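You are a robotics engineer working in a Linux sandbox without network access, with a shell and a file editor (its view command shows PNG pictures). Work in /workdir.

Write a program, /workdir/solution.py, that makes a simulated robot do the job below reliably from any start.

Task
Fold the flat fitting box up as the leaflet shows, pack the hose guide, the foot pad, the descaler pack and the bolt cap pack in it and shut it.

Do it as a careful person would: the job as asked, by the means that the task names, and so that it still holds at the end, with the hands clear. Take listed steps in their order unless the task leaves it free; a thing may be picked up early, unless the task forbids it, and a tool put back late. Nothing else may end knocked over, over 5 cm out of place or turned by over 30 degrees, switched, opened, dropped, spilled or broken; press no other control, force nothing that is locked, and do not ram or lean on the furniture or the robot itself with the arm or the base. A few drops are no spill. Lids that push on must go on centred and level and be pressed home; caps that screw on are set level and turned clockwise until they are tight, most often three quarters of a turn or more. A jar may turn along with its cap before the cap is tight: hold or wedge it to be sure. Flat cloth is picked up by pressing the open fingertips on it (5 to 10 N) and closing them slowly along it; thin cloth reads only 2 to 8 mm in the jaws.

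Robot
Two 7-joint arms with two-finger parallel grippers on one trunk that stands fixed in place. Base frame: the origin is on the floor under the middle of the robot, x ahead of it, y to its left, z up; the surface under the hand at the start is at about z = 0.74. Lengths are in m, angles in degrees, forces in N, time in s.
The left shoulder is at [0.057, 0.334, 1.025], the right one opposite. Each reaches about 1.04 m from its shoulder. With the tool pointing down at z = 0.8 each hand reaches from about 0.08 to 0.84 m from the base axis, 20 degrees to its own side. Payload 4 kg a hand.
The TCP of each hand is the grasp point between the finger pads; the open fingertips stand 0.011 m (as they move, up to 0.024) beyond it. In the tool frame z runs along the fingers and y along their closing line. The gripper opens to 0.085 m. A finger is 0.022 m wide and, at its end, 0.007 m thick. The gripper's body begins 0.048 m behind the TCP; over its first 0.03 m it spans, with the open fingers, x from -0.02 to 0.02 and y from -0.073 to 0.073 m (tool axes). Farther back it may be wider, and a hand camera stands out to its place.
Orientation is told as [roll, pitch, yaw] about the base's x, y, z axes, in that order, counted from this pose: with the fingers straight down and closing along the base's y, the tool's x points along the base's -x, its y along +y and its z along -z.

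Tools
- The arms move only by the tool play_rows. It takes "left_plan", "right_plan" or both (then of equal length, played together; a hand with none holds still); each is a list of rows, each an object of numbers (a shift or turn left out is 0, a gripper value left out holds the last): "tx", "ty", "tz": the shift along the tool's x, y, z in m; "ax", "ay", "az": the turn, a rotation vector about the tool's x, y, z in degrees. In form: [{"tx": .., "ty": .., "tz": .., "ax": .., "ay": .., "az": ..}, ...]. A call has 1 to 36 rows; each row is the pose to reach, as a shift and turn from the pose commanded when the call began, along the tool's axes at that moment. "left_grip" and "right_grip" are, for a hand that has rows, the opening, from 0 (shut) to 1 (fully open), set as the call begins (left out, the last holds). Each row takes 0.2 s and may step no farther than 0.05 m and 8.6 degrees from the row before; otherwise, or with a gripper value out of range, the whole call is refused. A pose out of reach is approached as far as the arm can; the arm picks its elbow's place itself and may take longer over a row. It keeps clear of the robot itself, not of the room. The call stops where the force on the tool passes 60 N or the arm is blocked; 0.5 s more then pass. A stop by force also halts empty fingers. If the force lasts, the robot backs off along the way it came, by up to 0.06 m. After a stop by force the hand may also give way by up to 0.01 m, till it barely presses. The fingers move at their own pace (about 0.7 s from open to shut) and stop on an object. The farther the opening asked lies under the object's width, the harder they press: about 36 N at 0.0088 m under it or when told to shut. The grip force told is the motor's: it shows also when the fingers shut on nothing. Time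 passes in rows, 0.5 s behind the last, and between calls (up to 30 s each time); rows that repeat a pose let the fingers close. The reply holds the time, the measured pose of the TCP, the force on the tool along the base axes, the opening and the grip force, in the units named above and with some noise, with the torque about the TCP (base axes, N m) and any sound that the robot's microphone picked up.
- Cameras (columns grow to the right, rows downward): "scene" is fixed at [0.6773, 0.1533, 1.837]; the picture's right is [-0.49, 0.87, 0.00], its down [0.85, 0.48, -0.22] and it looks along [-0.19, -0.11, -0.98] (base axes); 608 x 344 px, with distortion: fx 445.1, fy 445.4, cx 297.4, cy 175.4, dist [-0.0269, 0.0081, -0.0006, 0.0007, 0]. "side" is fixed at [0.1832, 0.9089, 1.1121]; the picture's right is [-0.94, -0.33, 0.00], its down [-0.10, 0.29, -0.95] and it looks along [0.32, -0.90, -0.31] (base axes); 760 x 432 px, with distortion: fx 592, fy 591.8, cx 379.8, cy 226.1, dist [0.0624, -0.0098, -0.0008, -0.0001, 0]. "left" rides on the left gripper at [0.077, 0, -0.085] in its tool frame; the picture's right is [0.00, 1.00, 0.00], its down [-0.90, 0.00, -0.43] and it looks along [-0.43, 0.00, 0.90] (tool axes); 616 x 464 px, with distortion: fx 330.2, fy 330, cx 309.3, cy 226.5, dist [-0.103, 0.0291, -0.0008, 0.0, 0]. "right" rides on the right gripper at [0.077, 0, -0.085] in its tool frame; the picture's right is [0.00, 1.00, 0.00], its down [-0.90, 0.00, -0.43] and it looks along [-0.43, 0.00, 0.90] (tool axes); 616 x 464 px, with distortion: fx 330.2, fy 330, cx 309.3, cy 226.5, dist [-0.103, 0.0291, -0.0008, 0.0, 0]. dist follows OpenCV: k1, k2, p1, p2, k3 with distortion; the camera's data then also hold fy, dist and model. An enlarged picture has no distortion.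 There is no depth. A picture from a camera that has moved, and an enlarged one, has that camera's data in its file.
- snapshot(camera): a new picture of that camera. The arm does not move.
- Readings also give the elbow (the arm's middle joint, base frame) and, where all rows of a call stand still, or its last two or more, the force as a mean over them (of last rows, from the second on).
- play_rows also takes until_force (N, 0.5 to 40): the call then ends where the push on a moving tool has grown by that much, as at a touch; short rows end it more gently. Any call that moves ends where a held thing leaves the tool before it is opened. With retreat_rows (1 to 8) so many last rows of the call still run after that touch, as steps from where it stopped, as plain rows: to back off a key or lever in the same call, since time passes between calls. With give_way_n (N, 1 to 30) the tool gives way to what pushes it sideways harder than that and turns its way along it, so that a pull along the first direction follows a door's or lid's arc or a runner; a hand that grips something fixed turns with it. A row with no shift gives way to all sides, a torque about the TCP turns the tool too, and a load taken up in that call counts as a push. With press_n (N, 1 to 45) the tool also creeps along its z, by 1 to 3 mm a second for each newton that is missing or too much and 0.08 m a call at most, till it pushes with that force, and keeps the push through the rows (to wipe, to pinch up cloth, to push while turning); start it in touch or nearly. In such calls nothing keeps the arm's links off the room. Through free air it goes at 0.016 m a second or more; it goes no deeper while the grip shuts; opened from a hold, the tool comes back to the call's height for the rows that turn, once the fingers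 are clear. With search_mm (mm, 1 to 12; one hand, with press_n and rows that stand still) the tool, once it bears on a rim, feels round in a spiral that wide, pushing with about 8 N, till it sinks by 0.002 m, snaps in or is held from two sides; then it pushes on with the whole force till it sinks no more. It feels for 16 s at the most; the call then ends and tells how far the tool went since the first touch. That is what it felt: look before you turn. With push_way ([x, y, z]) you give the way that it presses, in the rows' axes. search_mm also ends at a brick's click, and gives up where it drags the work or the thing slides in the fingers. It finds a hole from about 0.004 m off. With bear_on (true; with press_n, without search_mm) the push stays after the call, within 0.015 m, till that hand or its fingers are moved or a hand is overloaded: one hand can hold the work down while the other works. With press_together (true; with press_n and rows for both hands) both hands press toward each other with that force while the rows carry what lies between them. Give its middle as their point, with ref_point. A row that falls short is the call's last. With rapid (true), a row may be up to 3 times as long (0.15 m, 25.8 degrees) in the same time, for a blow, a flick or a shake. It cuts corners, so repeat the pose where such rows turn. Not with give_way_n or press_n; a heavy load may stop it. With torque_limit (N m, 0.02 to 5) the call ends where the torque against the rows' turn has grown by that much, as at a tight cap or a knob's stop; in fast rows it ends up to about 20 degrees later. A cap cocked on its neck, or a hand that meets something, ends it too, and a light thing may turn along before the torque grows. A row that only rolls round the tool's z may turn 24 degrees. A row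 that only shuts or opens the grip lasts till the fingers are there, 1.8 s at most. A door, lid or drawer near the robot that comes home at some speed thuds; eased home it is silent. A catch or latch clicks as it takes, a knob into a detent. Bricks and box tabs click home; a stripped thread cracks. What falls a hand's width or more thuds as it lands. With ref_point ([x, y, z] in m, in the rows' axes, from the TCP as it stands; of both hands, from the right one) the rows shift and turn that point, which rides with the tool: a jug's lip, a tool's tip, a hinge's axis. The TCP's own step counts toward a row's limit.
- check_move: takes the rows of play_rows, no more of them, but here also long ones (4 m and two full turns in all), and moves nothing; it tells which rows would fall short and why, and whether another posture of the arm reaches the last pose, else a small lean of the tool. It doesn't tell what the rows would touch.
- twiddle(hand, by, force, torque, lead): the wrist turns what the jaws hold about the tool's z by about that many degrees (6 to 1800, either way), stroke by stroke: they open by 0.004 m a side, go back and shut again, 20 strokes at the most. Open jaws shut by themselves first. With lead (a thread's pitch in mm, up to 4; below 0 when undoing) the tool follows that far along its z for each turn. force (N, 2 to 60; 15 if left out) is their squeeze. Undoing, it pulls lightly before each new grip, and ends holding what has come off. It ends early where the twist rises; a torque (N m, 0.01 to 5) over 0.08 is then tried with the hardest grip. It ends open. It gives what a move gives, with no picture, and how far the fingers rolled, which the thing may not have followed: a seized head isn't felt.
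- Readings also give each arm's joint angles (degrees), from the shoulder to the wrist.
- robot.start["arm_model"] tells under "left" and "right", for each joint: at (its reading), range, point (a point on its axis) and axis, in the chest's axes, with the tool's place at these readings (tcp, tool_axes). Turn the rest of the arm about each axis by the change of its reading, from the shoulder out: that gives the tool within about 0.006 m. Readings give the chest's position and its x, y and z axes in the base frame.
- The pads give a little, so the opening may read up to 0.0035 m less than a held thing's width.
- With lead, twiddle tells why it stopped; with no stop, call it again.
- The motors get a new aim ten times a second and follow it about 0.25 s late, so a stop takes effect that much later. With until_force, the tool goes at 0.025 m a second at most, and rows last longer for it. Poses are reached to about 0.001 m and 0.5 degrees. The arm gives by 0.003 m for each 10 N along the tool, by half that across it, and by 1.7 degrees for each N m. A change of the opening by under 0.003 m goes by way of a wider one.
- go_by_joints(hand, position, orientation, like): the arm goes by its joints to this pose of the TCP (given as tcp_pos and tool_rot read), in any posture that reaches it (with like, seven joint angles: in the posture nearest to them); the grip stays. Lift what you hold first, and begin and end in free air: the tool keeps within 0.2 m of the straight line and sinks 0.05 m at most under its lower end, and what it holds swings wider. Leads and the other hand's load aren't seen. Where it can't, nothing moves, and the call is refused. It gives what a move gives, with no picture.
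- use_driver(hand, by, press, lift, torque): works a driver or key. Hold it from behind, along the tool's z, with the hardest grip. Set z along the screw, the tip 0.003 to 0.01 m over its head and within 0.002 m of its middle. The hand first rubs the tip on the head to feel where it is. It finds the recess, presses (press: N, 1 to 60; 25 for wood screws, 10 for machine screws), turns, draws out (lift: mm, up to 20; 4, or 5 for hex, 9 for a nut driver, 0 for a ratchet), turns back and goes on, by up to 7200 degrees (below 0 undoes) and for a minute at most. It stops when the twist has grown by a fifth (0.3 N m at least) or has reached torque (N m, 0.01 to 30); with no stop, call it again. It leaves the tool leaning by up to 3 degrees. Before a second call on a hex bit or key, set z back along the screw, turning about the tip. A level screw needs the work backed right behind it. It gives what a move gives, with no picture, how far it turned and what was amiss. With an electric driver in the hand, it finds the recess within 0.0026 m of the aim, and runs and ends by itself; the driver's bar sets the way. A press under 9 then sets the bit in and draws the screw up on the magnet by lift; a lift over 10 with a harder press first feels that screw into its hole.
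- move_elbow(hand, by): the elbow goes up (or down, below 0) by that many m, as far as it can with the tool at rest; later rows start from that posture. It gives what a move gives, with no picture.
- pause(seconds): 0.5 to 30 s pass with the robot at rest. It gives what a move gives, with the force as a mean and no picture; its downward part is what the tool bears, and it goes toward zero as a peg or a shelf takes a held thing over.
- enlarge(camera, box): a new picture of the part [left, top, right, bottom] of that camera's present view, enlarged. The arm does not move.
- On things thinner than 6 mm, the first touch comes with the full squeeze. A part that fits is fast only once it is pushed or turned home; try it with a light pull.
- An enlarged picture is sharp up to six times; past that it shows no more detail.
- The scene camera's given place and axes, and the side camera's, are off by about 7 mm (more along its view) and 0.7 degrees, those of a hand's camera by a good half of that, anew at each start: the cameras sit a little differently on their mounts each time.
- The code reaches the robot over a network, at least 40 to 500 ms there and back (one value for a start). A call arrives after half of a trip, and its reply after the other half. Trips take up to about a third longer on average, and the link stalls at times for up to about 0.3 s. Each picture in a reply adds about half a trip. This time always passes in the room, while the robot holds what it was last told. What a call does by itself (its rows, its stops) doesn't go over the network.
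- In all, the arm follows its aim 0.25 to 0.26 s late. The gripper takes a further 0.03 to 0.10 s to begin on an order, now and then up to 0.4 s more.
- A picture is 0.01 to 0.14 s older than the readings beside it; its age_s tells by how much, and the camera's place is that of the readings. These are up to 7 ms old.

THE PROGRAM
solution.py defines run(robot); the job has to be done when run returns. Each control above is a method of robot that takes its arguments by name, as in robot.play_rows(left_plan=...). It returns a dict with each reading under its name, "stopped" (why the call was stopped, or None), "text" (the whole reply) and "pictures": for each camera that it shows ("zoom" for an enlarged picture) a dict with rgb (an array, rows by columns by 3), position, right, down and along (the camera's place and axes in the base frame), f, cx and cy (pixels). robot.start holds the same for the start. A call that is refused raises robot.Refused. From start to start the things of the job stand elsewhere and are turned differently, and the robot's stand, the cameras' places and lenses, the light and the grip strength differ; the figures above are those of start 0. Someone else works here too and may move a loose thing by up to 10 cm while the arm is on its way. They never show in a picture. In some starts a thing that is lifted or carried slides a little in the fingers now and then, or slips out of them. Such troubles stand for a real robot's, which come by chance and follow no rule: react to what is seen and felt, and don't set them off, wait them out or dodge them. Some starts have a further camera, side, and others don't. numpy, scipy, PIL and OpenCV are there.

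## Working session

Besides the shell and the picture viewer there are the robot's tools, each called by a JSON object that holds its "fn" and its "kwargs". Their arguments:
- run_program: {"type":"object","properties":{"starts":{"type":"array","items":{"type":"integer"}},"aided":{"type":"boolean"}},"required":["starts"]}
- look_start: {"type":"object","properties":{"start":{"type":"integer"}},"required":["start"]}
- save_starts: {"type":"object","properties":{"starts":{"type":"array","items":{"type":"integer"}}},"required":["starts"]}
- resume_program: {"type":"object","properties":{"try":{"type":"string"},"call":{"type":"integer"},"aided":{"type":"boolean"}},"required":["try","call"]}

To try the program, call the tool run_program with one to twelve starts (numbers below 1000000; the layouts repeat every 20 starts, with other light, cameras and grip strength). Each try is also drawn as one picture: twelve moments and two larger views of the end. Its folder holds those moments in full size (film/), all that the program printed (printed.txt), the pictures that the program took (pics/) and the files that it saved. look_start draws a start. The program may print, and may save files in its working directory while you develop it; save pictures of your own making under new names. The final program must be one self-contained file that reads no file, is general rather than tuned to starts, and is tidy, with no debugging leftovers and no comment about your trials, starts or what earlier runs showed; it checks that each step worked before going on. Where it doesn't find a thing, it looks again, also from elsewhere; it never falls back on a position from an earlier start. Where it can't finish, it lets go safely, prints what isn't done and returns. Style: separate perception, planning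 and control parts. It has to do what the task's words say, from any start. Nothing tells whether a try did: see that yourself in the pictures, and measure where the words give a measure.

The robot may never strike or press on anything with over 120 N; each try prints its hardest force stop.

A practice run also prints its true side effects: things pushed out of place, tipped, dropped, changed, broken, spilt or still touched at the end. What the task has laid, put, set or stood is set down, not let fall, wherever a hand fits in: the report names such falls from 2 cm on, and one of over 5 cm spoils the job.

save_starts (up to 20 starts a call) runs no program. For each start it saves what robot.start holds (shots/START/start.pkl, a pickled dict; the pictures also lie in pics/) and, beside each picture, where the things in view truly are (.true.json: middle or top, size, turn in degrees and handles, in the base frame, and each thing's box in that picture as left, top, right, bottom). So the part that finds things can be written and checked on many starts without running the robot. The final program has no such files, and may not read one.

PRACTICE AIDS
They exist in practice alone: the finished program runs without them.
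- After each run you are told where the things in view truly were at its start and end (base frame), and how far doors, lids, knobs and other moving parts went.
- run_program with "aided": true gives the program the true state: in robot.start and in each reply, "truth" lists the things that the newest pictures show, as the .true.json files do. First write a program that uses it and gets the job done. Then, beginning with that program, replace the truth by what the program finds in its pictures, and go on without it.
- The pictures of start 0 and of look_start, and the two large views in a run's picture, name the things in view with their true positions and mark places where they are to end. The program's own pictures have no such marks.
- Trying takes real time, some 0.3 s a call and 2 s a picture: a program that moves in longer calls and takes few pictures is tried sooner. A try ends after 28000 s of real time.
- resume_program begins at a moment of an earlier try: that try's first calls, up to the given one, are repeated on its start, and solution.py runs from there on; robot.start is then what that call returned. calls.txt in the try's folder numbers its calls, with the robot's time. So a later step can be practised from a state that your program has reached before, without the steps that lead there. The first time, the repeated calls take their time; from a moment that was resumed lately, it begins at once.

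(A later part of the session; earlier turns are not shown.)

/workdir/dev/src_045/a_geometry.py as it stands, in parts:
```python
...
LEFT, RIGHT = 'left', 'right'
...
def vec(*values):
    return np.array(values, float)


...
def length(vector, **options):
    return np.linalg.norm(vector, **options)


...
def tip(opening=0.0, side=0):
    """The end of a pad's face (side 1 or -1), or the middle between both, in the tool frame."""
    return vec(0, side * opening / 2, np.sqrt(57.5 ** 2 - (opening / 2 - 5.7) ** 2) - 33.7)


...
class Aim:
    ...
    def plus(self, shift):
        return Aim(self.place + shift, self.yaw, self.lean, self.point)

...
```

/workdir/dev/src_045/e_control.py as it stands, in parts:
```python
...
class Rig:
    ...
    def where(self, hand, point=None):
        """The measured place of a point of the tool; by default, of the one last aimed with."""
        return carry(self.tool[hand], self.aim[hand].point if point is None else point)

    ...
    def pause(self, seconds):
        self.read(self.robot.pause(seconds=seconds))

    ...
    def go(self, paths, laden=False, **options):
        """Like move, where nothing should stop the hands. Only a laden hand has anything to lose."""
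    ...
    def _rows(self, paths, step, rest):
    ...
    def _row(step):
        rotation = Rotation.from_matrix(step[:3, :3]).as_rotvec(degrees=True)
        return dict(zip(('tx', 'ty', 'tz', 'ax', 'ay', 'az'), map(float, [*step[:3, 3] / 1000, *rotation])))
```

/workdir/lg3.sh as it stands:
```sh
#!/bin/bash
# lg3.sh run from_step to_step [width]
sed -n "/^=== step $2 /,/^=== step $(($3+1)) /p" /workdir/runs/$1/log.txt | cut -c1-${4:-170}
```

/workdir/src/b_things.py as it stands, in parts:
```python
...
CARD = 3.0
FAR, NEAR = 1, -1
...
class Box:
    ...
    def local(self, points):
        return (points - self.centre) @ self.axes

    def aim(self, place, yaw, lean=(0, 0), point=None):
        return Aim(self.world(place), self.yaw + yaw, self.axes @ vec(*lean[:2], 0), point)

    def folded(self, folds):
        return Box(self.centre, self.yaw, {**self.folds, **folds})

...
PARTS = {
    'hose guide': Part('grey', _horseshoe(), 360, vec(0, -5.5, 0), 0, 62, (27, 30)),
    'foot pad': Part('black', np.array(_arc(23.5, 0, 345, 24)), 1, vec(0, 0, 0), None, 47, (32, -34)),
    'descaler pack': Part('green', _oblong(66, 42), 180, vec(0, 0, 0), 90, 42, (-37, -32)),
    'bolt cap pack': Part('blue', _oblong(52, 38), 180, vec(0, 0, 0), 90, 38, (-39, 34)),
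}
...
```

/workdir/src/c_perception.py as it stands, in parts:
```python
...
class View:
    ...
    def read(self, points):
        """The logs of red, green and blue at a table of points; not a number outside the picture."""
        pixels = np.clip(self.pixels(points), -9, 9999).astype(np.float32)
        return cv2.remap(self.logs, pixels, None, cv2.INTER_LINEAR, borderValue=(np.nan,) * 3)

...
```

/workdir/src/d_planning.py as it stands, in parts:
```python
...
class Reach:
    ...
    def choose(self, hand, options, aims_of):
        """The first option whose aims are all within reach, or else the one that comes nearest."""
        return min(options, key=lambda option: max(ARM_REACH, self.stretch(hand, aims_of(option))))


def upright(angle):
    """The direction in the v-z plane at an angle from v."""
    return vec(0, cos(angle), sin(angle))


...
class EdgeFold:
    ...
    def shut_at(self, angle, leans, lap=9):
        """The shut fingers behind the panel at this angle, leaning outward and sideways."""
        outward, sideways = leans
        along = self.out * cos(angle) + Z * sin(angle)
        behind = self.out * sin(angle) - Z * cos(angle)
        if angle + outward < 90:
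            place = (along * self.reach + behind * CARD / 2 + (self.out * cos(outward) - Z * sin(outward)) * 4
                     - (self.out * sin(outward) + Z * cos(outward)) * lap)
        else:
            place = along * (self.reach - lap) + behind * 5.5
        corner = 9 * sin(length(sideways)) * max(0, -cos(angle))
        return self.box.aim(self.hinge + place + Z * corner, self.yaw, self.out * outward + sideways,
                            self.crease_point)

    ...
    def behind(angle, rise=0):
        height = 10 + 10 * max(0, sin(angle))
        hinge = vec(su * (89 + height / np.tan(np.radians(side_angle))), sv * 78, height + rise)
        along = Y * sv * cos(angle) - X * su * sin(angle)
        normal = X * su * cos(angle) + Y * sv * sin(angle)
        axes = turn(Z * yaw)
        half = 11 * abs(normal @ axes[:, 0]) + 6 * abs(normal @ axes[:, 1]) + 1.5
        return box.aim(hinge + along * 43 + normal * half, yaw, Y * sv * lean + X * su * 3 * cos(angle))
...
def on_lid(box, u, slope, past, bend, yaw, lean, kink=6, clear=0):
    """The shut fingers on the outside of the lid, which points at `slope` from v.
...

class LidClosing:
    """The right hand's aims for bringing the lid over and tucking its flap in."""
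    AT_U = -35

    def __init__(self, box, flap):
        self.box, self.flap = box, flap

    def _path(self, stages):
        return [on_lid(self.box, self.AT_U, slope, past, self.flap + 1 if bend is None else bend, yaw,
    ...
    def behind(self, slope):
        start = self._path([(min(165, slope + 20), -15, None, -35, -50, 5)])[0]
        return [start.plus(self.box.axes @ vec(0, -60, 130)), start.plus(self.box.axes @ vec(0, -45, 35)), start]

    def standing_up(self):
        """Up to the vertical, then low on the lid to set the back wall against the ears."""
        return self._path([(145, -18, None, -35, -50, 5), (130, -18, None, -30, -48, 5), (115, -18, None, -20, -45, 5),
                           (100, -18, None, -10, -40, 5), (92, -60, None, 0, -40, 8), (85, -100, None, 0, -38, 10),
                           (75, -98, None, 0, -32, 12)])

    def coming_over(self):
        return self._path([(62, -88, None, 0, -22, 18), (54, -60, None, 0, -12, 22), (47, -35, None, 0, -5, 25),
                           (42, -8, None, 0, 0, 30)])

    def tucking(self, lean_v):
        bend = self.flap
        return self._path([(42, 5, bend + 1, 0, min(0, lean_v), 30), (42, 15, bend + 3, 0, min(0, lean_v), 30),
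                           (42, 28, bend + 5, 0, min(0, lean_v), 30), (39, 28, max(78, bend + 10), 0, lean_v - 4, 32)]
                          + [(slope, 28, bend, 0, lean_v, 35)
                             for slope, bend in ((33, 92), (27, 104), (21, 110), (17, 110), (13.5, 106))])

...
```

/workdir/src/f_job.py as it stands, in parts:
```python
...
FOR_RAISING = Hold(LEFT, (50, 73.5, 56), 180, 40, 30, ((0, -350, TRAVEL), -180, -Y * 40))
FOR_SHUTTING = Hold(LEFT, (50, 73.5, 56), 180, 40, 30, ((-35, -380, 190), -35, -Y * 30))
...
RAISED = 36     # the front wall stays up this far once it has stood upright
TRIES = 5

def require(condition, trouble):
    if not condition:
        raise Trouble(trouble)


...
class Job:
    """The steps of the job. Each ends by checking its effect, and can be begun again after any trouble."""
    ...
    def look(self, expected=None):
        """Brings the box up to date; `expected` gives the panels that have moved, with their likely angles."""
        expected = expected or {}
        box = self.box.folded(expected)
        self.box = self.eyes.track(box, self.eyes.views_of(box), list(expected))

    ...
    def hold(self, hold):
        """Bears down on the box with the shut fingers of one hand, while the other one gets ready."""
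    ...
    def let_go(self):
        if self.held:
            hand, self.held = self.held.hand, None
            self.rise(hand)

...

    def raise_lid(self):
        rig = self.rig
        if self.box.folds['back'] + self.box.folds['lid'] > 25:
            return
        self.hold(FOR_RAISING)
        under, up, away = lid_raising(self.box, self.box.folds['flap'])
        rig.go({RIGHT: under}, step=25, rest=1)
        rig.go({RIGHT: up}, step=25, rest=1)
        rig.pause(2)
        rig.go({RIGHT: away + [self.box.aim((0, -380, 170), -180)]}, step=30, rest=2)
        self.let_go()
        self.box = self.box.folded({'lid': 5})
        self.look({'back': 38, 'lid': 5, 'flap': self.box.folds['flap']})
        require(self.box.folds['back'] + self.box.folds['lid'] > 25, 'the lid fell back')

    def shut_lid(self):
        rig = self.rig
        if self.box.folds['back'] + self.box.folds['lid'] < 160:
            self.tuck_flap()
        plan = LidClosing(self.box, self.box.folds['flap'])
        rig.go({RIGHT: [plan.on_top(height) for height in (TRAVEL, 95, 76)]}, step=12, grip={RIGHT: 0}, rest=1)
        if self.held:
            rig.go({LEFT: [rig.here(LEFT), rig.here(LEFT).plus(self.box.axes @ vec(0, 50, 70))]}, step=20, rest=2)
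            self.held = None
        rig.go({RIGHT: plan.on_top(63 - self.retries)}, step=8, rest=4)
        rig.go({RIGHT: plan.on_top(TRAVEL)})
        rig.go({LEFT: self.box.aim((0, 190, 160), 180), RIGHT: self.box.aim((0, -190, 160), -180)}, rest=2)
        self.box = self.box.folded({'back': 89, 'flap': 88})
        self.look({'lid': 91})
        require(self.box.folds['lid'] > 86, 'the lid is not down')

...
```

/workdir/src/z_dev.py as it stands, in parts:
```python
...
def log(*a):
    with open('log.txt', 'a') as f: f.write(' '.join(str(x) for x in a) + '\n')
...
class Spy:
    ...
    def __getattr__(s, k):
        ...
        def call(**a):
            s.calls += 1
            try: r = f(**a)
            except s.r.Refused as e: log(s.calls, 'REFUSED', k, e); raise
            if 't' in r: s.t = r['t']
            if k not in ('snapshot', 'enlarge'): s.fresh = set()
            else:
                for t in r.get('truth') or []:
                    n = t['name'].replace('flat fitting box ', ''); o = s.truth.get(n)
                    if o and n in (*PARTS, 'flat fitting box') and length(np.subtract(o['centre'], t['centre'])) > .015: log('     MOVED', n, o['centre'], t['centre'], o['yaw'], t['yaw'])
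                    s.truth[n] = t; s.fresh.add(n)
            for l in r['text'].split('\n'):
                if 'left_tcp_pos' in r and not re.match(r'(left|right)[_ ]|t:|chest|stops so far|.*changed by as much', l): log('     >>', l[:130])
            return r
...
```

View /workdir/runs/052_start111/film.png

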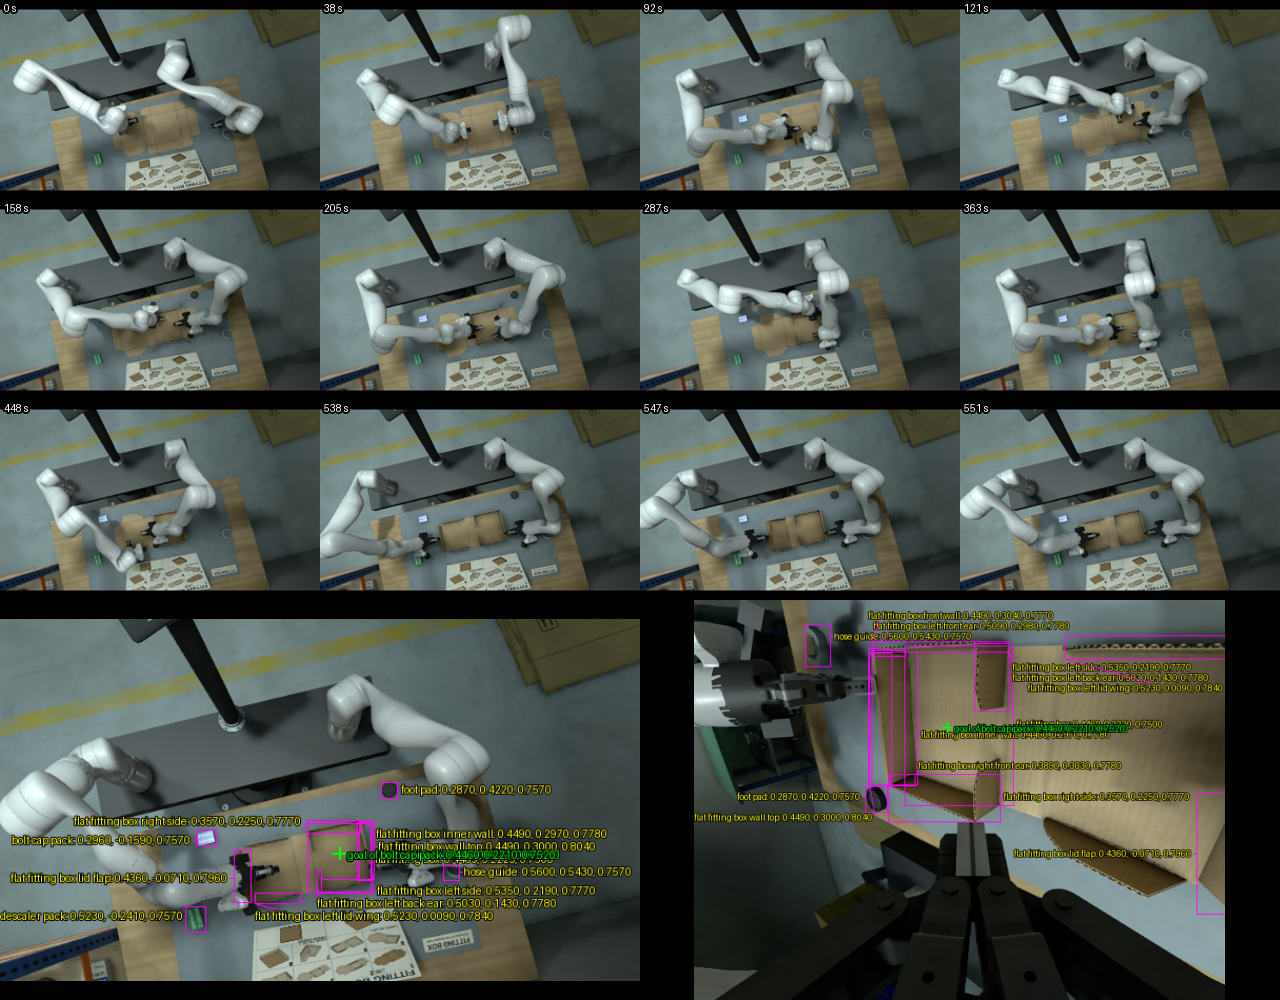

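```bash
cd /workdir; echo "050_start111 11 11" > resume.txt; cat > hack.py <<'E'
def lid_raising(box, flap):
    def under_flap(slope, bend=80, clear=0):
        return on_lid(box, 0, slope, 14, bend, -180, -Y * 40, min(30, (180 - slope) * 0.6), clear)
    start = on_lid(box, 0, 180, 17, flap, -180, -Y * 40, 0, 10)
    return ([start.plus(Z * 70 - start.axes[:, 2] * 50), start.plus(-start.axes[:, 2] * 50), start],
            [under_flap(180, flap + 8), under_flap(178, 72)]
            + [under_flap(slope, 76) for slope in (175, 170, 160, 150, 140, 130, 120, 110, 100, 90, 80, 70, 62)],
            [under_flap(slope) for slope in (75, 90, 105, 120, 135)] + [under_flap(135, clear=30)])
def probe(self, k):
    SPY.snapshot(camera='scene')
    T = SPY.truth; b = self.box; c = b.local(np.array(T['lid']['centre']) * 1000); l = T['lid']['now']
    back = min(np.arange(-5, 100, .5), key=lambda a: length(vec(0, -81.5, 1.5) + 53.1 * upright(180 - a) + 76.5 * upright(180 - a - l) - c * (0, 1, 1)))
    corner = vec(0, -81.5, 1.5) + 53.1 * upright(180 - back) + 153 * upright(180 - back - l); f = T['lid flap']['now']
    d = b.local(self.rig.where(RIGHT)) - corner
    log('PROBE', k, 'back', back, 'lid', l, 'lid' in SPY.fresh, 'flap', f, 's %.0f' % (d @ upright(180 - back - l - f)), 'n %.0f' % (d @ upright(270 - back - l - f)), T['flat fitting box']['tilt'])
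def _raise(self):
    rig = self.rig
    self.hold(FOR_RAISING)
    under, up, away = lid_raising(self.box, self.box.folds['flap'])
    rig.go({RIGHT: under}, step=25, rest=1)
    for k, a in enumerate(up + away):
        rig.go({RIGHT: a}, step=25, rest=1)
        if k > 2: probe(self, k)
    raise SystemExit
Job.raise_lid = _raise
E
```

```text
(no output)
```

{"fn": "resume_program", "kwargs": {"try": "050_start111", "call": 301, "aided": true}}

```text
start 111: the program ran to its end; ended at 566 s after 52 calls; force stops 0; side effects: fitbox roll is still touched; picture: runs/053_start111/film.png
truly, at the start (base frame, m): flat fitting box middle [0.434, 0.205, 0.75], turned 177.0 degrees; hose guide middle [0.56, 0.542, 0.757], turned 155.0 degrees; flat fitting box inside top [0.434, 0.203, 0.752], turned 177.0 degrees; foot pad middle [0.286, 0.421, 0.757], turned -130.0 degrees; descaler pack middle [0.523, -0.242, 0.757], turned -177.0 degrees; bolt cap pack middle [0.296, -0.159, 0.757], turned -91.0 degrees; flat fitting box lid middle [0.423, -0.006, 0.75], turned to 0.0 degrees (shut 90.0, open 0.0); flat fitting box right lid wing middle [0.318, -0.004, 0.75], turned to 0.0 degrees (shut 90.0, open 0.0); flat fitting box lid flap middle [0.418, -0.104, 0.75], turned to 0.0 degrees (shut 90.0, open 0.0); flat fitting box back wall middle [0.429, 0.097, 0.75], turned to -0.0 degrees (shut 90.0, open 0.0); flat fitting box right back ear middle [0.313, 0.103, 0.75], turned to 0.0 degrees (shut 90.0, open 0.0); flat fitting box left lid wing middle [0.528, -0.015, 0.75], turned to 0.0 degrees (shut 90.0, open 0.0); flat fitting box left back ear middle [0.544, 0.092, 0.75], turned to 0.0 degrees (shut 90.0, open 0.0); flat fitting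 box inner wall middle [0.443, 0.372, 0.75], turned to -0.0 degrees (shut 90.0, open 0.0); fitting box kit board middle [0.521, 0.132, 0.744], turned -93.0 degrees; flat fitting box wall top middle [0.441, 0.343, 0.75], turned to -0.0 degrees (shut 90.0, open 0.0)
truly, at the end (base frame, m): flat fitting box middle [0.446, 0.222, 0.751], turned 178.0 degrees; hose guide middle [0.56, 0.543, 0.757], turned 155.0 degrees; flat fitting box inside top [0.446, 0.221, 0.752], turned 178.0 degrees; foot pad middle [0.287, 0.422, 0.757], turned -130.0 degrees; descaler pack middle [0.523, -0.241, 0.757], turned -177.0 degrees; bolt cap pack middle [0.296, -0.159, 0.757], turned -91.0 degrees; flat fitting box left front ear middle [0.509, 0.298, 0.778], turned to 90.5 degrees (shut 90.0, open 0.0); flat fitting box wall top middle [0.449, 0.3, 0.804], turned to 81.2 degrees (shut 90.0, open 0.0); flat fitting box front wall middle [0.449, 0.304, 0.777], turned to 90.5 degrees (shut 90.0, open 0.0); flat fitting box inner wall middle [0.449, 0.297, 0.778], turned to 97.9 degrees (shut 90.0, open 0.0); flat fitting box left side middle [0.536, 0.219, 0.778], turned to 88.9 degrees (shut 90.0, open 0.0); flat fitting box right front ear middle [0.389, 0.302, 0.778], turned to 90.5 degrees (shut 90.0, open 0.0); flat fitting box lid flap middle [0.436, -0.069, 0.802], turned to 59.4 degrees (shut 90.0, open 0.0); flat fitting box lid middle [0.439, 0.013, 0.766], turned to 12.4 degrees (shut 90.0, open 0.0); flat fitting box right side middle [0.357, 0.226, 0.778], turned to 88.9 degrees (shut 90.0, open 0.0); flat fitting box left lid wing middle [0.524, 0.011, 0.787], turned to 88.9 degrees (shut 90.0, open 0.0)
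truly, parts that move: flat fitting box lid turns from 90 (shut) to 0 (open) degrees: 0 at the start, 0 to 46.6 on the way, 12.4 at the end; flat fitting box right lid wing turns from 90 (shut) to 0 (open) degrees: 0 at the start, 0 to 89.9 on the way, 89.8 at the end; flat fitting box lid flap turns from 90 (shut) to 0 (open) degrees: 0 at the start, 0 to 81 on the way, 59.4 at the end; flat fitting box back wall turns from 90 (shut) to 0 (open) degrees: -0 at the start, -0.2 to -0 on the way, -0 at the end; flat fitting box right back ear turns from 90 (shut) to 0 (open) degrees: 0 at the start, 0 to 92.4 on the way, 92.4 at the end; flat fitting box left lid wing turns from 90 (shut) to 0 (open) degrees: 0 at the start, 0 to 88.9 on the way, 88.9 at the end; flat fitting box left back ear turns from 90 (shut) to 0 (open) degrees: 0 at the start, 0 to 91.5 on the way, 91.5 at the end; flat fitting box inner wall turns from 90 (shut) to 0 (open) degrees: -0 at the start, -0 to 107.9 on the way, 97.9 at the end
```

```bash
cd /workdir; grep -E "PROBE|Error|_raise:2" runs/053*/log.txt | cut -c1-120 | paste - - | sed -E 's/_raise:[0-9]+//'
```

```text
314 537s  | r [0.4 -313.6 9.3] F[0. -0.5 0.5] w0	315 538s _raise:22 | r [0.8 -301.2 10.8] F[0.1 -2.3 -0.5] w0
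316 539s  | r [0.2 -298.4 17.7] F[0.8 -0.5 1.3] w0	317 540s _raise:22 | r [-1. -296.4 28.3] F[0.2 -1.7 -0.9] w0
318 541s  | r [-1.8 -292.9 44.6] F[-0.1 -2.9 1. ] w0	PROBE 3 back 4.5 lid 5.8 True flap 79.5 s 12 n 8 0
320 542s  | r [-0.7 -283. 74.9] F[-1.1 -2.7 -0.3] w0	PROBE 4 back 10.5 lid 9.8 True flap 77.4 s 10 n 7 1
322 544s  | r [-0. -267.4 103. ] F[0.2 -2.1 1.1] w0	PROBE 5 back 13.0 lid 17.4 True flap 78.5 s 11 n 6 0
324 545s  | r [0. -249.3 126.4] F[-0.7 -2.2 -0.3] w0	PROBE 6 back 14.5 lid 26.8 True flap 75.5 s 9 n 6 0
326 546s  | r [-0.3 -225.8 147.7] F[1.2 -1.9 -0.3] w0	PROBE 7 back 15.0 lid 38.1 True flap 70.0 s 8 n 6 0
328 548s  | r [-0.2 -195.4 171.2] F[-1.2 -1.7 0.7] w0	PROBE 8 back 13.0 lid 46.6 True flap 70.8 s 30 n 5 0
330 550s  | r [-0.4 -163.6 188.9] F[-0.1 -0.2 -0.4] w0	PROBE 9 back 13.0 lid 46.6 False flap 70.8 s 64 n -8 0
332 551s  | r [1.1 -131.2 203.3] F[-0.5 0.2 0.1] w0	PROBE 10 back 13.0 lid 46.6 False flap 70.8 s 96 n -23 0
334 552s  | r [0. -96.8 210.8] F[0.3 0.5 0. ] w0	PROBE 11 back 13.0 lid 46.6 False flap 70.8 s 124 n -44 0
336 554s  | r [0.8 -58.2 208.7] F[0.6 0.4 -0.4] w0	PROBE 12 back 13.0 lid 46.6 False flap 70.8 s 147 n -75 0
338 555s  | r [-3.5 -25.2 204.8] F[-0.6 -0. 0.4] w0	PROBE 13 back 13.0 lid 46.6 False flap 70.8 s 165 n -103 0
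340 557s  | r [1.6 3.3 192.5] F[0.3 -0.6 0.3] w0	PROBE 14 back 13.0 lid 46.6 False flap 70.8 s 175 n -132 0
342 558s  | r [2.2 -41.4 206.2] F[-1. -0.5 -0.8] w0	PROBE 15 back 13.0 lid 46.6 False flap 70.8 s 156 n -90 0
344 560s  | r [-0.8 -94.8 211.1] F[-0.3 -0.8 0.2] w0	PROBE 16 back 13.0 lid 46.6 False flap 70.8 s 125 n -46 0
346 561s  | r [-0.2 -147.8 198.2] F[0. 0. -1.] w0	PROBE 17 back 13.0 lid 46.6 False flap 70.8 s 81 n -14 0
348 563s  | r [-0.8 -195.9 171.7] F[0.7 0.6 0.1] w0	PROBE 18 back -0.5 lid 12.4 True flap 59.4 s 103 n -128 0
350 564s  | r [0.8 -237.8 141.9] F[-0.7 0.3 0.1] w0	PROBE 19 back -0.5 lid 12.4 True flap 59.4 s 89 n -79 0
352 566s  | r [1.4 -260.3 158. ] F[-0.1 -0.3 -0.2] w0	PROBE 20 back -0.5 lid 12.4 True flap 59.4 s 111 n -63 0
```

```bash
cd /workdir; cp -r src dev/src_050; python3 - <<'E'
p='src/d_planning.py'; s=open(p).read()
a=s.index('def lid_raising('); b=s.index('class LidClosing')
s=s[:a]+'''class LidRaising:
    """The right hand's aims for taking the lid up by its flap. The lid is kept taut, so that the back wall rises."""
    OPENING = 26

    def __init__(self, box, u):
        self.box, self.u = box, u
        self.back, self.lid, self.flap = (box.folds[name] for name in ('back', 'lid', 'flap'))

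    def _on_flap(self, back, lid, flap, pull=0.0):
        corner = vec(self.u, -81.5, CARD / 2) + 53.1 * upright(180 - back) + (153 + pull) * upright(180 - back - lid)
        slope = 180 - back - lid - flap
        return self.box.aim(corner + 19 * upright(slope), -180, Y * (90 - slope), tip(CARD))

    def reaching(self):
        grip = self._on_flap(self.back, self.lid, self.flap)
        return [grip.plus(-grip.axes[:, 2] * distance) for distance in (90, 45, 0)]

    def lifting(self):
        return [self._on_flap(back, 0, self.flap - back / 8, 1.0) for back in np.linspace(self.back + self.lid, 76, 9)[1:]]

    def lowering(self):
        return [self._on_flap(back, 4, self.flap + 3) for back in (65, 55, 45, 35, 28)]


'''+s[b:]
# keep the hand's body off the leaflet
s=s.replace('''        outward, sideways = leans
        along =''','''        outward, sideways = leans
        if self.out[0] == FAR:      # the leaflet stands close behind the far edges
            outward = np.clip(0.75 * (angle - 27), -4, outward)
        along =''')
open(p,'w').write(s)
p='src/f_job.py'; s=open(p).read()
a=s.index('    def raise_lid('); b=s.index('    def shut_lid(')
s=s[:a]+'''    def raise_lid(self):
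        rig = self.rig
        if self.box.folds['back'] > LID_UP:
            return
        self.hold(FOR_RAISING)
        plan = self.reach.choose(RIGHT, [LidRaising(self.box, u) for u in (0, -20, -40)], LidRaising.lifting)
        above, *way = plan.reaching()
        rig.go({RIGHT: above}, grip={RIGHT: plan.OPENING}, rest=2)
        rig.go({RIGHT: way}, step=20, rest=1)
        self.gripping = (RIGHT, plan.OPENING)
        rig.go({RIGHT: rig.aim[RIGHT]}, grip={RIGHT: 0}, rest=4)
        rig.go({RIGHT: plan.lifting()}, laden=True, step=20, rest=1)
        rig.pause(4)
        rig.go({RIGHT: plan.lowering()}, laden=True, step=25, rest=1)
        rig.go({RIGHT: rig.aim[RIGHT]}, grip={RIGHT: 60}, rest=3)
        self.gripping = None
        rig.go({RIGHT: [rig.aim[RIGHT].plus(-rig.aim[RIGHT].axes[:, 2] * 60), self.box.aim((0, -380, 190), -180)]},
               step=30, rest=2)
        self.let_go()
        self.box = self.box.folded({'lid': 2})
        self.look({'back': 28, 'lid': 2, 'flap': plan.flap})
        require(self.box.folds['back'] > LID_UP, 'the lid fell back')

'''+s[b:]
s=s.replace("TRIES = 5","LID_UP = 17     # from this angle of the back wall on, the shut fingers get in under the lid\nTRIES = 5")
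open(p,'w').write(s)
p='src/z_dev.py'; s=open(p).read()
s=s.replace("if o and n in (*PARTS, 'flat fitting box') and length(np.subtract(o['centre'], t['centre'])) > .015:","if o and n in (*PARTS, 'flat fitting box', 'leaflet') and length(np.subtract(o['centre'], t['centre'])) > (.0015 if n == 'leaflet' else .015):")
open(p,'w').write(s)
E
./mka.sh; echo "050_start111 11 16" > resume.txt; rm -f hack.py
```

```text
(no output)
```

{"fn": "resume_program", "kwargs": {"try": "050_start111", "call": 301, "aided": true}}

```text
start 111: the program ran to its end; ended at 918 s after 235 calls; force stops 0; side effects: none; picture: runs/054_start111/film.png
truly, at the start (base frame, m): flat fitting box middle [0.434, 0.205, 0.75], turned 177.0 degrees; hose guide middle [0.56, 0.542, 0.757], turned 155.0 degrees; flat fitting box inside top [0.434, 0.203, 0.752], turned 177.0 degrees; foot pad middle [0.286, 0.421, 0.757], turned -130.0 degrees; descaler pack middle [0.523, -0.242, 0.757], turned -177.0 degrees; bolt cap pack middle [0.296, -0.159, 0.757], turned -91.0 degrees; flat fitting box lid middle [0.423, -0.006, 0.75], turned to 0.0 degrees (shut 90.0, open 0.0); flat fitting box right lid wing middle [0.318, -0.004, 0.75], turned to 0.0 degrees (shut 90.0, open 0.0); flat fitting box lid flap middle [0.418, -0.104, 0.75], turned to 0.0 degrees (shut 90.0, open 0.0); flat fitting box back wall middle [0.429, 0.097, 0.75], turned to -0.0 degrees (shut 90.0, open 0.0); flat fitting box right back ear middle [0.313, 0.103, 0.75], turned to 0.0 degrees (shut 90.0, open 0.0); flat fitting box left lid wing middle [0.528, -0.015, 0.75], turned to 0.0 degrees (shut 90.0, open 0.0); flat fitting box left back ear middle [0.544, 0.092, 0.75], turned to 0.0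 degrees (shut 90.0, open 0.0); flat fitting box inner wall middle [0.443, 0.372, 0.75], turned to -0.0 degrees (shut 90.0, open 0.0); fitting box kit board middle [0.521, 0.132, 0.744], turned -93.0 degrees; flat fitting box wall top middle [0.441, 0.343, 0.75], turned to -0.0 degrees (shut 90.0, open 0.0)
truly, at the end (base frame, m): flat fitting box middle [0.436, 0.234, 0.75], turned 172.0 degrees; hose guide middle [0.468, 0.262, 0.76], turned 171.0 degrees; flat fitting box inside top [0.436, 0.232, 0.752], turned 172.0 degrees; foot pad middle [0.464, 0.201, 0.76], turned -151.0 degrees; descaler pack middle [0.396, 0.21, 0.76], turned -98.0 degrees; bolt cap pack middle [0.401, 0.272, 0.76], turned -98.0 degrees; flat fitting box wall top middle [0.447, 0.312, 0.804], turned to 90.4 degrees (shut 90.0, open 0.0); flat fitting box left front ear middle [0.506, 0.303, 0.777], turned to 89.6 degrees (shut 90.0, open 0.0); flat fitting box front wall middle [0.448, 0.315, 0.777], turned to 89.5 degrees (shut 90.0, open 0.0); flat fitting box right front ear middle [0.388, 0.32, 0.777], turned to 89.6 degrees (shut 90.0, open 0.0); flat fitting box inner wall middle [0.446, 0.308, 0.777], turned to 88.8 degrees (shut 90.0, open 0.0); flat fitting box right side middle [0.347, 0.247, 0.777], turned to 89.5 degrees (shut 90.0, open 0.0); flat fitting box right lid wing middle [0.333, 0.113, 0.867], turned to 89.7 degrees (shut 90.0, open 0.0); flat fitting box right back ear middle [0.365, 0.166, 0.777], turned to 92.3 degrees (shut 90.0, open 0.0); flat fitting box left side middle [0.524, 0.221, 0.777], turned to 89.5 degrees (shut 90.0, open 0.0); flat fitting box lid middle [0.414, 0.084, 0.856], turned to 25.2 degrees (shut 90.0, open 0.0)
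truly, parts that move: flat fitting box lid turns from 90 (shut) to 0 (open) degrees: 0 at the start, -2.4 to 56.7 on the way, 25.2 at the end; flat fitting box right lid wing turns from 90 (shut) to 0 (open) degrees: 0 at the start, 0 to 89.9 on the way, 89.7 at the end; flat fitting box lid flap turns from 90 (shut) to 0 (open) degrees: 0 at the start, 0 to 65.2 on the way, 57.9 at the end; flat fitting box back wall turns from 90 (shut) to 0 (open) degrees: -0 at the start, -0.2 to 90.5 on the way, 41.5 at the end; flat fitting box right back ear turns from 90 (shut) to 0 (open) degrees: 0 at the start, 0 to 92.4 on the way, 92.3 at the end; flat fitting box left lid wing turns from 90 (shut) to 0 (open) degrees: 0 at the start, 0 to 88.9 on the way, 88.7 at the end; flat fitting box left back ear turns from 90 (shut) to 0 (open) degrees: 0 at the start, 0 to 91.5 on the way, 91.3 at the end; flat fitting box inner wall turns from 90 (shut) to 0 (open) degrees: -0 at the start, -0 to 107.9 on the way, 88.8 at the end
Trouble in "shut the lid": the flap did not stay in
Trouble in "shut the lid": the flap did not stay in
Trouble in "shut the lid": the flap did not stay in
Trouble in "shut the lid": the flap did not stay in
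Trouble in "shut the lid": the flap did not stay in
NOT DONE shut the lid
```

```bash
cd /workdir; ./lg3.sh 054_start111 11 11 170;  ./lg3.sh 054_start111 16 16 170
```

```text
=== step 11 raise the lid after call 301
302 524s rise:1252 | l [-0.8 -170.4 26.6] F[0.1 0. 0.2] w0
303 525s rise:1253 | l [-0.7 -172.1 126.9] F[-0.6 -0.1 -0.5] w0
304 528s hold:1232 | l [52.2 73. 125.4] F[0.1 0.3 0.2] w0 | r [0.6 -350.3 124.1] F[-0.1 -0. 0.2] w0
  LOOK 0 hold:1233 [447.3 222.3 749.6] -2.0 ag 0.98 | err [1.3 0.3 0.6] 0.0 tilt 0 ridge=71 inner=108
308 530s hold:1236 | l [47.5 75.1 65.7] F[-0. 0.4 0. ] w0
     >> heard: click, click
309 533s hold:1238 | l [47.6 74.3 57.1] F[-6.2 -0.9 31.2] w0
310 534s hold:1239 | l [47.6 74.6 57.1] F[1.5 -0.8 30.1] w0
  LOOK 1 hold:1240 [447.4 222.4 749.6] -2.0 ag 0.98 | err [1.4 0.4 0.6] 0.0 tilt 0 ridge=81 inner=98
314 537s raise_lid:1426 | r [-39.3 -344.5 94.7] F[-0.3 -0.3 -0.7] w26
315 539s raise_lid:1427 | r [-40.2 -298.8 16.1] F[-0.4 -0.7 -0.3] w26
316 541s raise_lid:1429 | r [-40. -298. 17.1] F[-1. 1. 0.7] w2
317 545s raise_lid:1430 | r [-41. -140.9 211.3] F[-1.4 -1.2 0.8] w2 SHORT 23 5 LIMIT [63.7 60. 21.9 28.5 -0.2 117.8 -50.2]
319 550s raise_lid:1432 | r [-40.6 -141. 211.5] F[-0.4 -0.8 1.6] w3 SHORT 150 26 LIMIT [63.7 60.2 22. 28.1 -0.2 118. -50.2]
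320 553s raise_lid:1433 | r [-40.1 -141.2 211.1] F[-0.2 -0.2 -0.1] w60 LIMIT [64. 60. 22.1 28.7 0.1 117.5 -50.4]
321 553s raise_lid:1435 | r [-40.3 -140.5 212.5] F[-0.7 -0. 1.7] w60 SHORT 255 31 LIMIT [63.9 60.2 22.1 28.1 0.1 118. -50.4]
322 555s rise:1252 | l [47.4 73.1 77.7] F[0.5 0. 0.5] w0
323 556s rise:1253 | l [46.8 73.2 124.4] F[0.5 -0.2 0.2] w0
  LOOK 2 raise_lid:1439 [447.4 221.9 749.6] -1.7 ag 0.97 back=20 lid=-4 flap=56 | err [1.4 -0.1 0.6] 0.3 tilt 0 ridge=82 inner=98 lid=-2
=== step 12 pack the hose guide after call 326
=== step 16 shut the lid after call 402
403 679s hold:1232 | l [49.6 74.5 127. ] F[-0.2 -0. 0.3] w0 | r [-29.7 -383.9 188.5] F[-0.4 -0.5 0.2] w45 SHORT 7 1
  LOOK 15 hold:1233 [446.3 223. 749.6] -1.0 ag 0.96 | err [1.3 1. 0.6] 0.0 tilt 0 ridge=82 inner=98
407 681s hold:1236 | l [48.6 75.9 65.4] F[0.2 0. -0.8] w0
408 683s hold:1238 | l [48.4 74.6 57. ] F[-5.1 0.2 29.8] w0
409 684s hold:1239 | l [48.4 74.6 57.1] F[-1. 0.4 29.7] w0
  LOOK 16 hold:1240 [446.3 223. 749.6] -1.0 ag 0.97 | err [1.3 1. 0.6] -0.0 tilt 0 ridge=82 inner=98
413 688s tuck_flap:1463 | r [-39.2 -266.1 33.2] F[0.7 0.2 0. ] w0
414 692s tuck_flap:1464 | r [-40.3 -72.7 111.5] F[-0.1 -2.6 0. ] w0
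415 695s tuck_flap:1465 | r [-41.8 22.3 161.1] F[-0.4 -0.8 0.5] w0 SHORT 8 1
416 698s tuck_flap:1466 | r [-35.2 62.7 155.7] F[0.3 -0.3 0.3] w0 SHORT 96 9
417 698s tuck_flap:1467 | r [-35.2 63.6 154.8] F[-0.6 -0.8 1.5] w0 SHORT 14 0
418 700s tuck_flap:1468 | r [-37.1 45.3 124.7] F[0.3 0.1 -0.7] w0
  LOOK 17 tuck_flap:1470 [446.5 222.7 749.6] -0.9 ag 0.76 lid=13 | err [1.5 0.7 0.6] 0.1 tilt 0 ridge=82 inner=97
PRINT Trouble in "shut the lid": the flap did not stay in
423 708s withdraw:1266 | l [48.9 74.3 60.7] F[0.3 0.2 0.2] w0
424 711s withdraw:1268 | l [48. 118.8 152.4] F[-0. 0.2 0. ] w0
425 712s withdraw:1266 | r [-35.7 45.4 124.9] F[-0.1 -0.1 -0.2] w0
426 714s withdraw:1268 | r [-61.9 46. 205.5] F[-0.1 -0.4 0.2] w0
427 720s view_from:1186 | l [-1.3 107.5 240.9] F[-0.1 -0.2 0.1] w0 | r [-1.9 -270.8 238.3] F[0.1 -0.4 0.1] w0
  LOOK 18 look_afresh:1193 [444.4 223.1 749.6] -0.9 ag 0.99 back=40 lid=17 flap=61 | err [-0.6 1.1 0.6] 0.1 tilt 0 ridge=82 inner=97 back=38 lid=20 flap=60
431 730s hold:1232 | l [51.4 76. 124.9] F[-0.1 0.1 -0.3] w0 | r [-34.2 -378.6 191. ] F[0.2 0.5 -0.7] w0
  LOOK 19 hold:1233 [446.5 223.1 749.6] -1.1 ag 0.90 | err [1.5 1.1 0.6] -0.1 tilt 0 ridge=82 inner=97
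435 732s hold:1236 | l [49.3 74.6 67.5] F[-0.3 0.6 -0.2] w0
436 734s hold:1238 | l [49.7 73.1 57. ] F[-6.5 -0.7 30.9] w0
437 736s hold:1239 | l [49.7 73.3 57.1] F[1.5 -0.2 30. ] w0
  LOOK 20 hold:1240 [446.6 222.8 749.6] -1.1 ag 0.89 | err [1.6 0.8 0.6] -0.1 tilt 0 ridge=82 inner=97
441 739s tuck_flap:1463 | r [-39. -246.3 102.4] F[-0.2 0.4 0.2] w0
442 743s tuck_flap:1464 | r [-35.8 -76. 112.8] F[0.1 -0.1 -0.7] w0
443 746s tuck_flap:1465 | r [-35. 18.8 157.6] F[0.4 -0.1 0.7] w0
444 747s tuck_flap:1466 | r [-34.5 63.3 152.6] F[0.2 0.2 0.4] w0 SHORT 93 9
445 748s tuck_flap:1467 | r [-34.5 64.4 153. ] F[0.7 0.4 0.4] w0 SHORT 13 0
446 750s tuck_flap:1468 | r [-33.3 45.4 123.2] F[0.2 0.2 -0.4] w0
  LOOK 21 tuck_flap:1470 [446.5 222.6 749.6] -1.0 ag 0.76 lid=13 | err [1.5 -0.4 0.6] 0.0 tilt 0 ridge=82 inner=97
PRINT Trouble in "shut the lid": the flap did not stay in
451 757s withdraw:1266 | l [50.3 72.7 60.5] F[-0.2 0.2 0.5] w0
452 760s withdraw:1268 | l [49.6 116.7 151.7] F[-0.2 -0.1 0.6] w0
453 761s withdraw:1266 | r [-32.6 45.9 122.7] F[-0.1 0.2 0.1] w0
454 763s withdraw:1268 | r [-63.4 44.9 205.2] F[-0.2 0.3 0.4] w0
455 769s view_from:1186 | l [-0.3 110.1 239.1] F[-0.2 -0. -0.3] w0 | r [4.1 -267.8 241.2] F[0.2 -0.4 0.1] w0
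  LOOK 22 look_afresh:1193 [444.6 223.4 749.6] -0.9 ag 0.98 back=41 lid=18 flap=61 | err [-0.4 0.4 0.6] 0.1 tilt 0 ridge=82 inner=97 back=39 lid=22 flap=60
459 779s hold:1232 | l [49. 74.3 125.2] F[-0.1 -0.1 0.2] w0 | r [-37.8 -381.3 188.1] F[0.2 0.3 -0.7] w0
  LOOK 23 hold:1233 [446.2 223. 749.6] -1.1 ag 0.90 | err [1.2 0. 0.6] -0.1 tilt 0 ridge=82 inner=97
463 782s hold:1236 | l [47.3 73.9 65. ] F[-0.2 -0.3 0.2] w0
464 784s hold:1238 | l [47.3 72.7 57.1] F[-6. -0.6 29.7] w0
465 785s hold:1239 | l [47.2 72.6 57.1] F[2.5 -0.1 29.5] w0
  LOOK 24 hold:1240 [446.3 222.7 749.6] -1.1 ag 0.90 | err [1.3 -0.3 0.6] -0.1 tilt 0 ridge=83 inner=96
469 789s tuck_flap:1463 | r [-34.8 -240.8 109. ] F[-0.1 0.1 -0.3] w0
470 793s tuck_flap:1464 | r [-34.1 -75.9 110.6] F[-1.1 -0.9 0.6] w0
471 795s tuck_flap:1465 | r [-36.2 18.9 157.1] F[-0.3 -0.3 0.5] w0
472 797s tuck_flap:1466 | r [-34.8 62.8 154.5] F[0.8 1.1 1.5] w0 SHORT 95 9
473 798s tuck_flap:1467 | r [-34.8 64.8 155.2] F[0.9 0.8 1.1] w0 SHORT 12 0
474 800s tuck_flap:1468 | r [-33.6 35.1 122.3] F[0.3 -0.1 -0.9] w0 SHORT 10 0
  LOOK 25 tuck_flap:1470 [446.2 222.4 749.6] -0.9 ag 0.74 lid=13 | err [1.2 -0.6 0.6] 0.1 tilt 0 ridge=86 inner=94 back=39
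PRINT Trouble in "shut the lid": the flap did not stay in
479 808s withdraw:1266 | l [48. 73.2 59.6] F[0. -0.1 0.5] w0
480 810s withdraw:1268 | l [46.2 118.1 153.3] F[-0.2 -0.2 0.4] w0
481 811s withdraw:1266 | r [-32.1 35.4 121.9] F[-0.1 -0.2 0.3] w0
482 813s withdraw:1268 | r [-64.2 34.7 201. ] F[-0.3 -0.4 0.3] w0
483 819s view_from:1186 | l [0.9 109.5 239.6] F[-0. 0.2 -0. ] w0 | r [-0.9 -268.8 242.4] F[0.2 -0.3 -0.1] w0
  LOOK 26 look_afresh:1193 [444.5 223.4 749.6] -1.0 ag 0.98 back=42 lid=18 flap=60 | err [-0.5 0.4 0.6] -0.0 tilt 0 ridge=85 inner=94 back=39 lid=22 flap=60
487 828s hold:1232 | l [50.3 74.4 123. ] F[-0. 0.1 -0.3] w0 | r [-32.8 -380.8 190.2] F[0.3 0.1 -0.6] w0
  LOOK 27 hold:1233 [446.2 223.3 749.6] -1.2 ag 0.90 | err [1.2 0.3 0.6] -0.2 tilt 0 ridge=85 inner=94
491 830s hold:1236 | l [49.7 70.4 67.7] F[0.3 0. 0.1] w0
492 833s hold:1238 | l [50.3 69.7 56.7] F[-6.2 1.1 29.5] w0
493 834s hold:1239 | l [50.1 70.2 56.4] F[1.5 -1.3 29.7] w0
  LOOK 28 hold:1240 [446.2 223.2 749.6] -1.1 ag 0.89 | err [1.2 0.2 0.6] -0.1 tilt 0 ridge=85 inner=94
497 838s tuck_flap:1463 | r [-37. -239.1 107.2] F[0.6 -0.5 1. ] w0
498 842s tuck_flap:1464 | r [-33.8 -76.4 109.1] F[0.7 -0.1 0. ] w0
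499 845s tuck_flap:1465 | r [-35.7 18.7 157. ] F[0.1 -0.7 0.8] w0
500 847s tuck_flap:1466 | r [-34.5 64.6 154. ] F[0.3 -0.4 1.7] w0 SHORT 94 8
501 848s tuck_flap:1467 | r [-34.6 65.1 153.6] F[0.9 0.1 2.2] w0 SHORT 14 0
502 849s tuck_flap:1468 | r [-31.9 45.6 125.5] F[0.1 -0.1 -0.4] w0
     MOVED foot pad [0.477, 0.193, 0.761] [0.464, 0.201, 0.76] -144.0 -151.0
     MOVED descaler pack [0.408, 0.193, 0.761] [0.395, 0.21, 0.76] -91.0 -98.0
     MOVED bolt cap pack [0.406, 0.256, 0.761] [0.401, 0.272, 0.76] -91.0 -98.0
  LOOK 29 tuck_flap:1470 [437.4 233.8 749.6] -8.1 ag 0.75 lid=10 | err [1.4 -0.2 0.6] -0.1 tilt 0 back=41 lid=25
PRINT Trouble in "shut the lid": the flap did not stay in
507 858s withdraw:1266 | l [51. 71.2 60. ] F[-0.1 -0.1 -0.1] w0
508 860s withdraw:1268 | l [43.2 114.2 155.5] F[-0.1 -0. 0.4] w0
509 862s withdraw:1266 | r [-27.8 32. 126.4] F[-0.1 -0.1 0.1] w0
510 864s withdraw:1268 | r [-55. 29.8 208.4] F[-0.2 -0.2 0.5] w0
511 870s view_from:1186 | l [1.3 108. 237.2] F[0.1 -0.2 -0.1] w0 | r [-1.1 -271.6 239.8] F[-0.1 -0.1 0.2] w0
  LOOK 30 look_afresh:1193 [435.5 234.4 749.6] -8.3 ag 0.97 back=52 lid=11 flap=62 | err [-0.5 0.4 0.6] -0.3 tilt 0 back=41 lid=25 flap=58
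515 881s hold:1232 | l [52.2 76.3 125.1] F[-0.4 0.1 0.3] w0 | r [-37. -379.5 191. ] F[0.4 0.2 -0.8] w0
  LOOK 31 hold:1233 [437.3 234.1 749.6] -8.3 ag 0.83 | err [1.3 0.1 0.6] -0.3 tilt 0 flap=58
519 883s hold:1236 | l [49.5 71.6 65.2] F[0.2 -0.4 0. ] w0
520 885s hold:1238 | l [49.7 70.4 56.3] F[-6.6 0.2 30.8] w0
521 887s hold:1239 | l [49.7 70.5 56.3] F[1.5 -0.4 30. ] w0
  LOOK 32 hold:1240 [437.3 234. 749.6] -8.3 ag 0.83 | err [1.3 -0. 0.6] -0.3 tilt 0 back=41 flap=58
525 895s tuck_flap:1463 | r [-35.1 -237.3 117. ] F[-0. 0.7 -1.1] w0
526 899s tuck_flap:1464 | r [-33.8 -76.6 109. ] F[0.7 -0.7 -0.1] w0
527 901s tuck_flap:1465 | r [-35.7 18.9 158.2] F[0.1 -0.9 -0.1] w0
528 903s tuck_flap:1466 | r [-35.5 37.9 163.3] F[-0.6 0. 0.3] w0 SHORT 109 5
529 904s tuck_flap:1467 | r [-34.3 38.2 163.7] F[-1. -0. -0.2] w0 SHORT 14 0
530 908s tuck_flap:1468 | r [-33.5 41.2 165.5] F[-1.1 0.5 0.4] w0 SHORT 41 3
  LOOK 33 tuck_flap:1470 [437.4 233.8 749.6] -8.2 ag 0.70 lid=7 | err [1.4 -0.2 0.6] -0.2 tilt 0 
PRINT Trouble in "shut the lid": the flap did not stay in
535 916s withdraw:1266 | l [49.5 71.8 58.7] F[-0.1 -0.8 2.4] w0
536 918s withdraw:1268 | l [49.5 116.7 154.2] F[-0. -0.1 0.4] w0
PRINT NOT DONE shut the lid
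```

```bash
cd /workdir; echo "054_start111 16 16" > resume.txt; cat > hack.py <<'E'
def chk(rig, hand, aims, tag):
    back = np.linalg.inv(rig.aim[hand].frame)
    r = SPY.r.check_move(**{f'{hand}_plan': [rig._row(back @ a.frame) for a in aims]})
    log('CHECK', tag, {k: v for k, v in r.items() if k not in ('pictures', 'truth')})
def _tuck(self):
    rig = self.rig
    self.hold(FOR_SHUTTING)
    plan = LidClosing(self.box, self.box.folds['flap'])
    rig.go({RIGHT: plan.behind(180 - self.box.folds['back'] - self.box.folds['lid'])}, step=30, grip={RIGHT: 0})
    rig.go({RIGHT: plan.standing_up()}, step=25, rest=1)
    rig.go({RIGHT: plan.coming_over()}, step=20, rest=1)
    log(rig.joints, rig.elbow)
    for lv in (8, 0, -8): chk(rig, RIGHT, plan.tucking(lv), lv)
    rows = rig._rows({RIGHT: plan.tucking(8)}, 12, 1)[RIGHT]
    back = np.linalg.inv(rig.aim[RIGHT].frame)
    r = SPY.r.play_rows(right_plan=[rig._row(back @ a.frame) for a in rows[:36]])
    log(len(rows), r['stopped'], r['text'])
    raise SystemExit
Job.tuck_flap = _tuck
E
```

```text
(no output)
```

{"fn": "resume_program", "kwargs": {"try": "054_start111", "call": 402, "aided": true}}

```text
start 111: the program ran to its end; ended at 697 s after 17 calls; force stops 0; side effects: fitbox roll is still touched; fitbox flap is still touched; picture: runs/055_start111/film.png
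truly, at the start (base frame, m): flat fitting box middle [0.434, 0.205, 0.75], turned 177.0 degrees; hose guide middle [0.56, 0.542, 0.757], turned 155.0 degrees; flat fitting box inside top [0.434, 0.203, 0.752], turned 177.0 degrees; foot pad middle [0.286, 0.421, 0.757], turned -130.0 degrees; descaler pack middle [0.523, -0.242, 0.757], turned -177.0 degrees; bolt cap pack middle [0.296, -0.159, 0.757], turned -91.0 degrees; flat fitting box lid middle [0.423, -0.006, 0.75], turned to 0.0 degrees (shut 90.0, open 0.0); flat fitting box right lid wing middle [0.318, -0.004, 0.75], turned to 0.0 degrees (shut 90.0, open 0.0); flat fitting box lid flap middle [0.418, -0.104, 0.75], turned to 0.0 degrees (shut 90.0, open 0.0); flat fitting box back wall middle [0.429, 0.097, 0.75], turned to -0.0 degrees (shut 90.0, open 0.0); flat fitting box right back ear middle [0.313, 0.103, 0.75], turned to 0.0 degrees (shut 90.0, open 0.0); flat fitting box left lid wing middle [0.528, -0.015, 0.75], turned to 0.0 degrees (shut 90.0, open 0.0); flat fitting box left back ear middle [0.544, 0.092, 0.75], turned to 0.0 degrees (shut 90.0, open 0.0); flat fitting box inner wall middle [0.443, 0.372, 0.75], turned to -0.0 degrees (shut 90.0, open 0.0); fitting box kit board middle [0.521, 0.132, 0.744], turned -93.0 degrees; flat fitting box wall top middle [0.441, 0.343, 0.75], turned to -0.0 degrees (shut 90.0, open 0.0)
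truly, at the end (base frame, m): flat fitting box middle [0.445, 0.222, 0.75], turned 179.0 degrees; hose guide middle [0.473, 0.255, 0.76], turned 178.0 degrees; flat fitting box inside top [0.445, 0.221, 0.752], turned 179.0 degrees; foot pad middle [0.477, 0.193, 0.76], turned -144.0 degrees; descaler pack middle [0.408, 0.193, 0.76], turned -91.0 degrees; bolt cap pack middle [0.406, 0.256, 0.76], turned -91.0 degrees; flat fitting box left front ear middle [0.506, 0.299, 0.778], turned to 90.5 degrees (shut 90.0, open 0.0); flat fitting box lid flap middle [0.446, 0.277, 0.895], turned to 64.0 degrees (shut 90.0, open 0.0); flat fitting box wall top middle [0.446, 0.3, 0.804], turned to 81.8 degrees (shut 90.0, open 0.0); flat fitting box front wall middle [0.446, 0.304, 0.777], turned to 90.4 degrees (shut 90.0, open 0.0); flat fitting box inner wall middle [0.446, 0.297, 0.778], turned to 97.3 degrees (shut 90.0, open 0.0); flat fitting box left lid wing middle [0.53, 0.214, 0.841], turned to 88.8 degrees (shut 90.0, open 0.0); flat fitting box left side middle [0.534, 0.221, 0.777], turned to 88.9 degrees (shut 90.0, open 0.0); flat fitting box right lid wing middle [0.36, 0.216, 0.841], turned to 89.8 degrees (shut 90.0, open 0.0); flat fitting box lid middle [0.445, 0.199, 0.854], turned to 48.4 degrees (shut 90.0, open 0.0); flat fitting box right front ear middle [0.386, 0.301, 0.778], turned to 90.6 degrees (shut 90.0, open 0.0)
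truly, parts that move: flat fitting box lid turns from 90 (shut) to 0 (open) degrees: 0 at the start, -2.5 to 48.4 on the way, 48.4 at the end; flat fitting box right lid wing turns from 90 (shut) to 0 (open) degrees: 0 at the start, 0 to 89.9 on the way, 89.8 at the end; flat fitting box lid flap turns from 90 (shut) to 0 (open) degrees: 0 at the start, 0 to 64 on the way, 64 at the end; flat fitting box back wall turns from 90 (shut) to 0 (open) degrees: -0 at the start, -0.2 to 90.5 on the way, 90.5 at the end; flat fitting box right back ear turns from 90 (shut) to 0 (open) degrees: 0 at the start, 0 to 92.4 on the way, 92.4 at the end; flat fitting box left lid wing turns from 90 (shut) to 0 (open) degrees: 0 at the start, 0 to 88.9 on the way, 88.8 at the end; flat fitting box left back ear turns from 90 (shut) to 0 (open) degrees: 0 at the start, 0 to 91.5 on the way, 91.4 at the end; flat fitting box inner wall turns from 90 (shut) to 0 (open) degrees: -0 at the start, -0 to 107.9 on the way, 97.3 at the end
```

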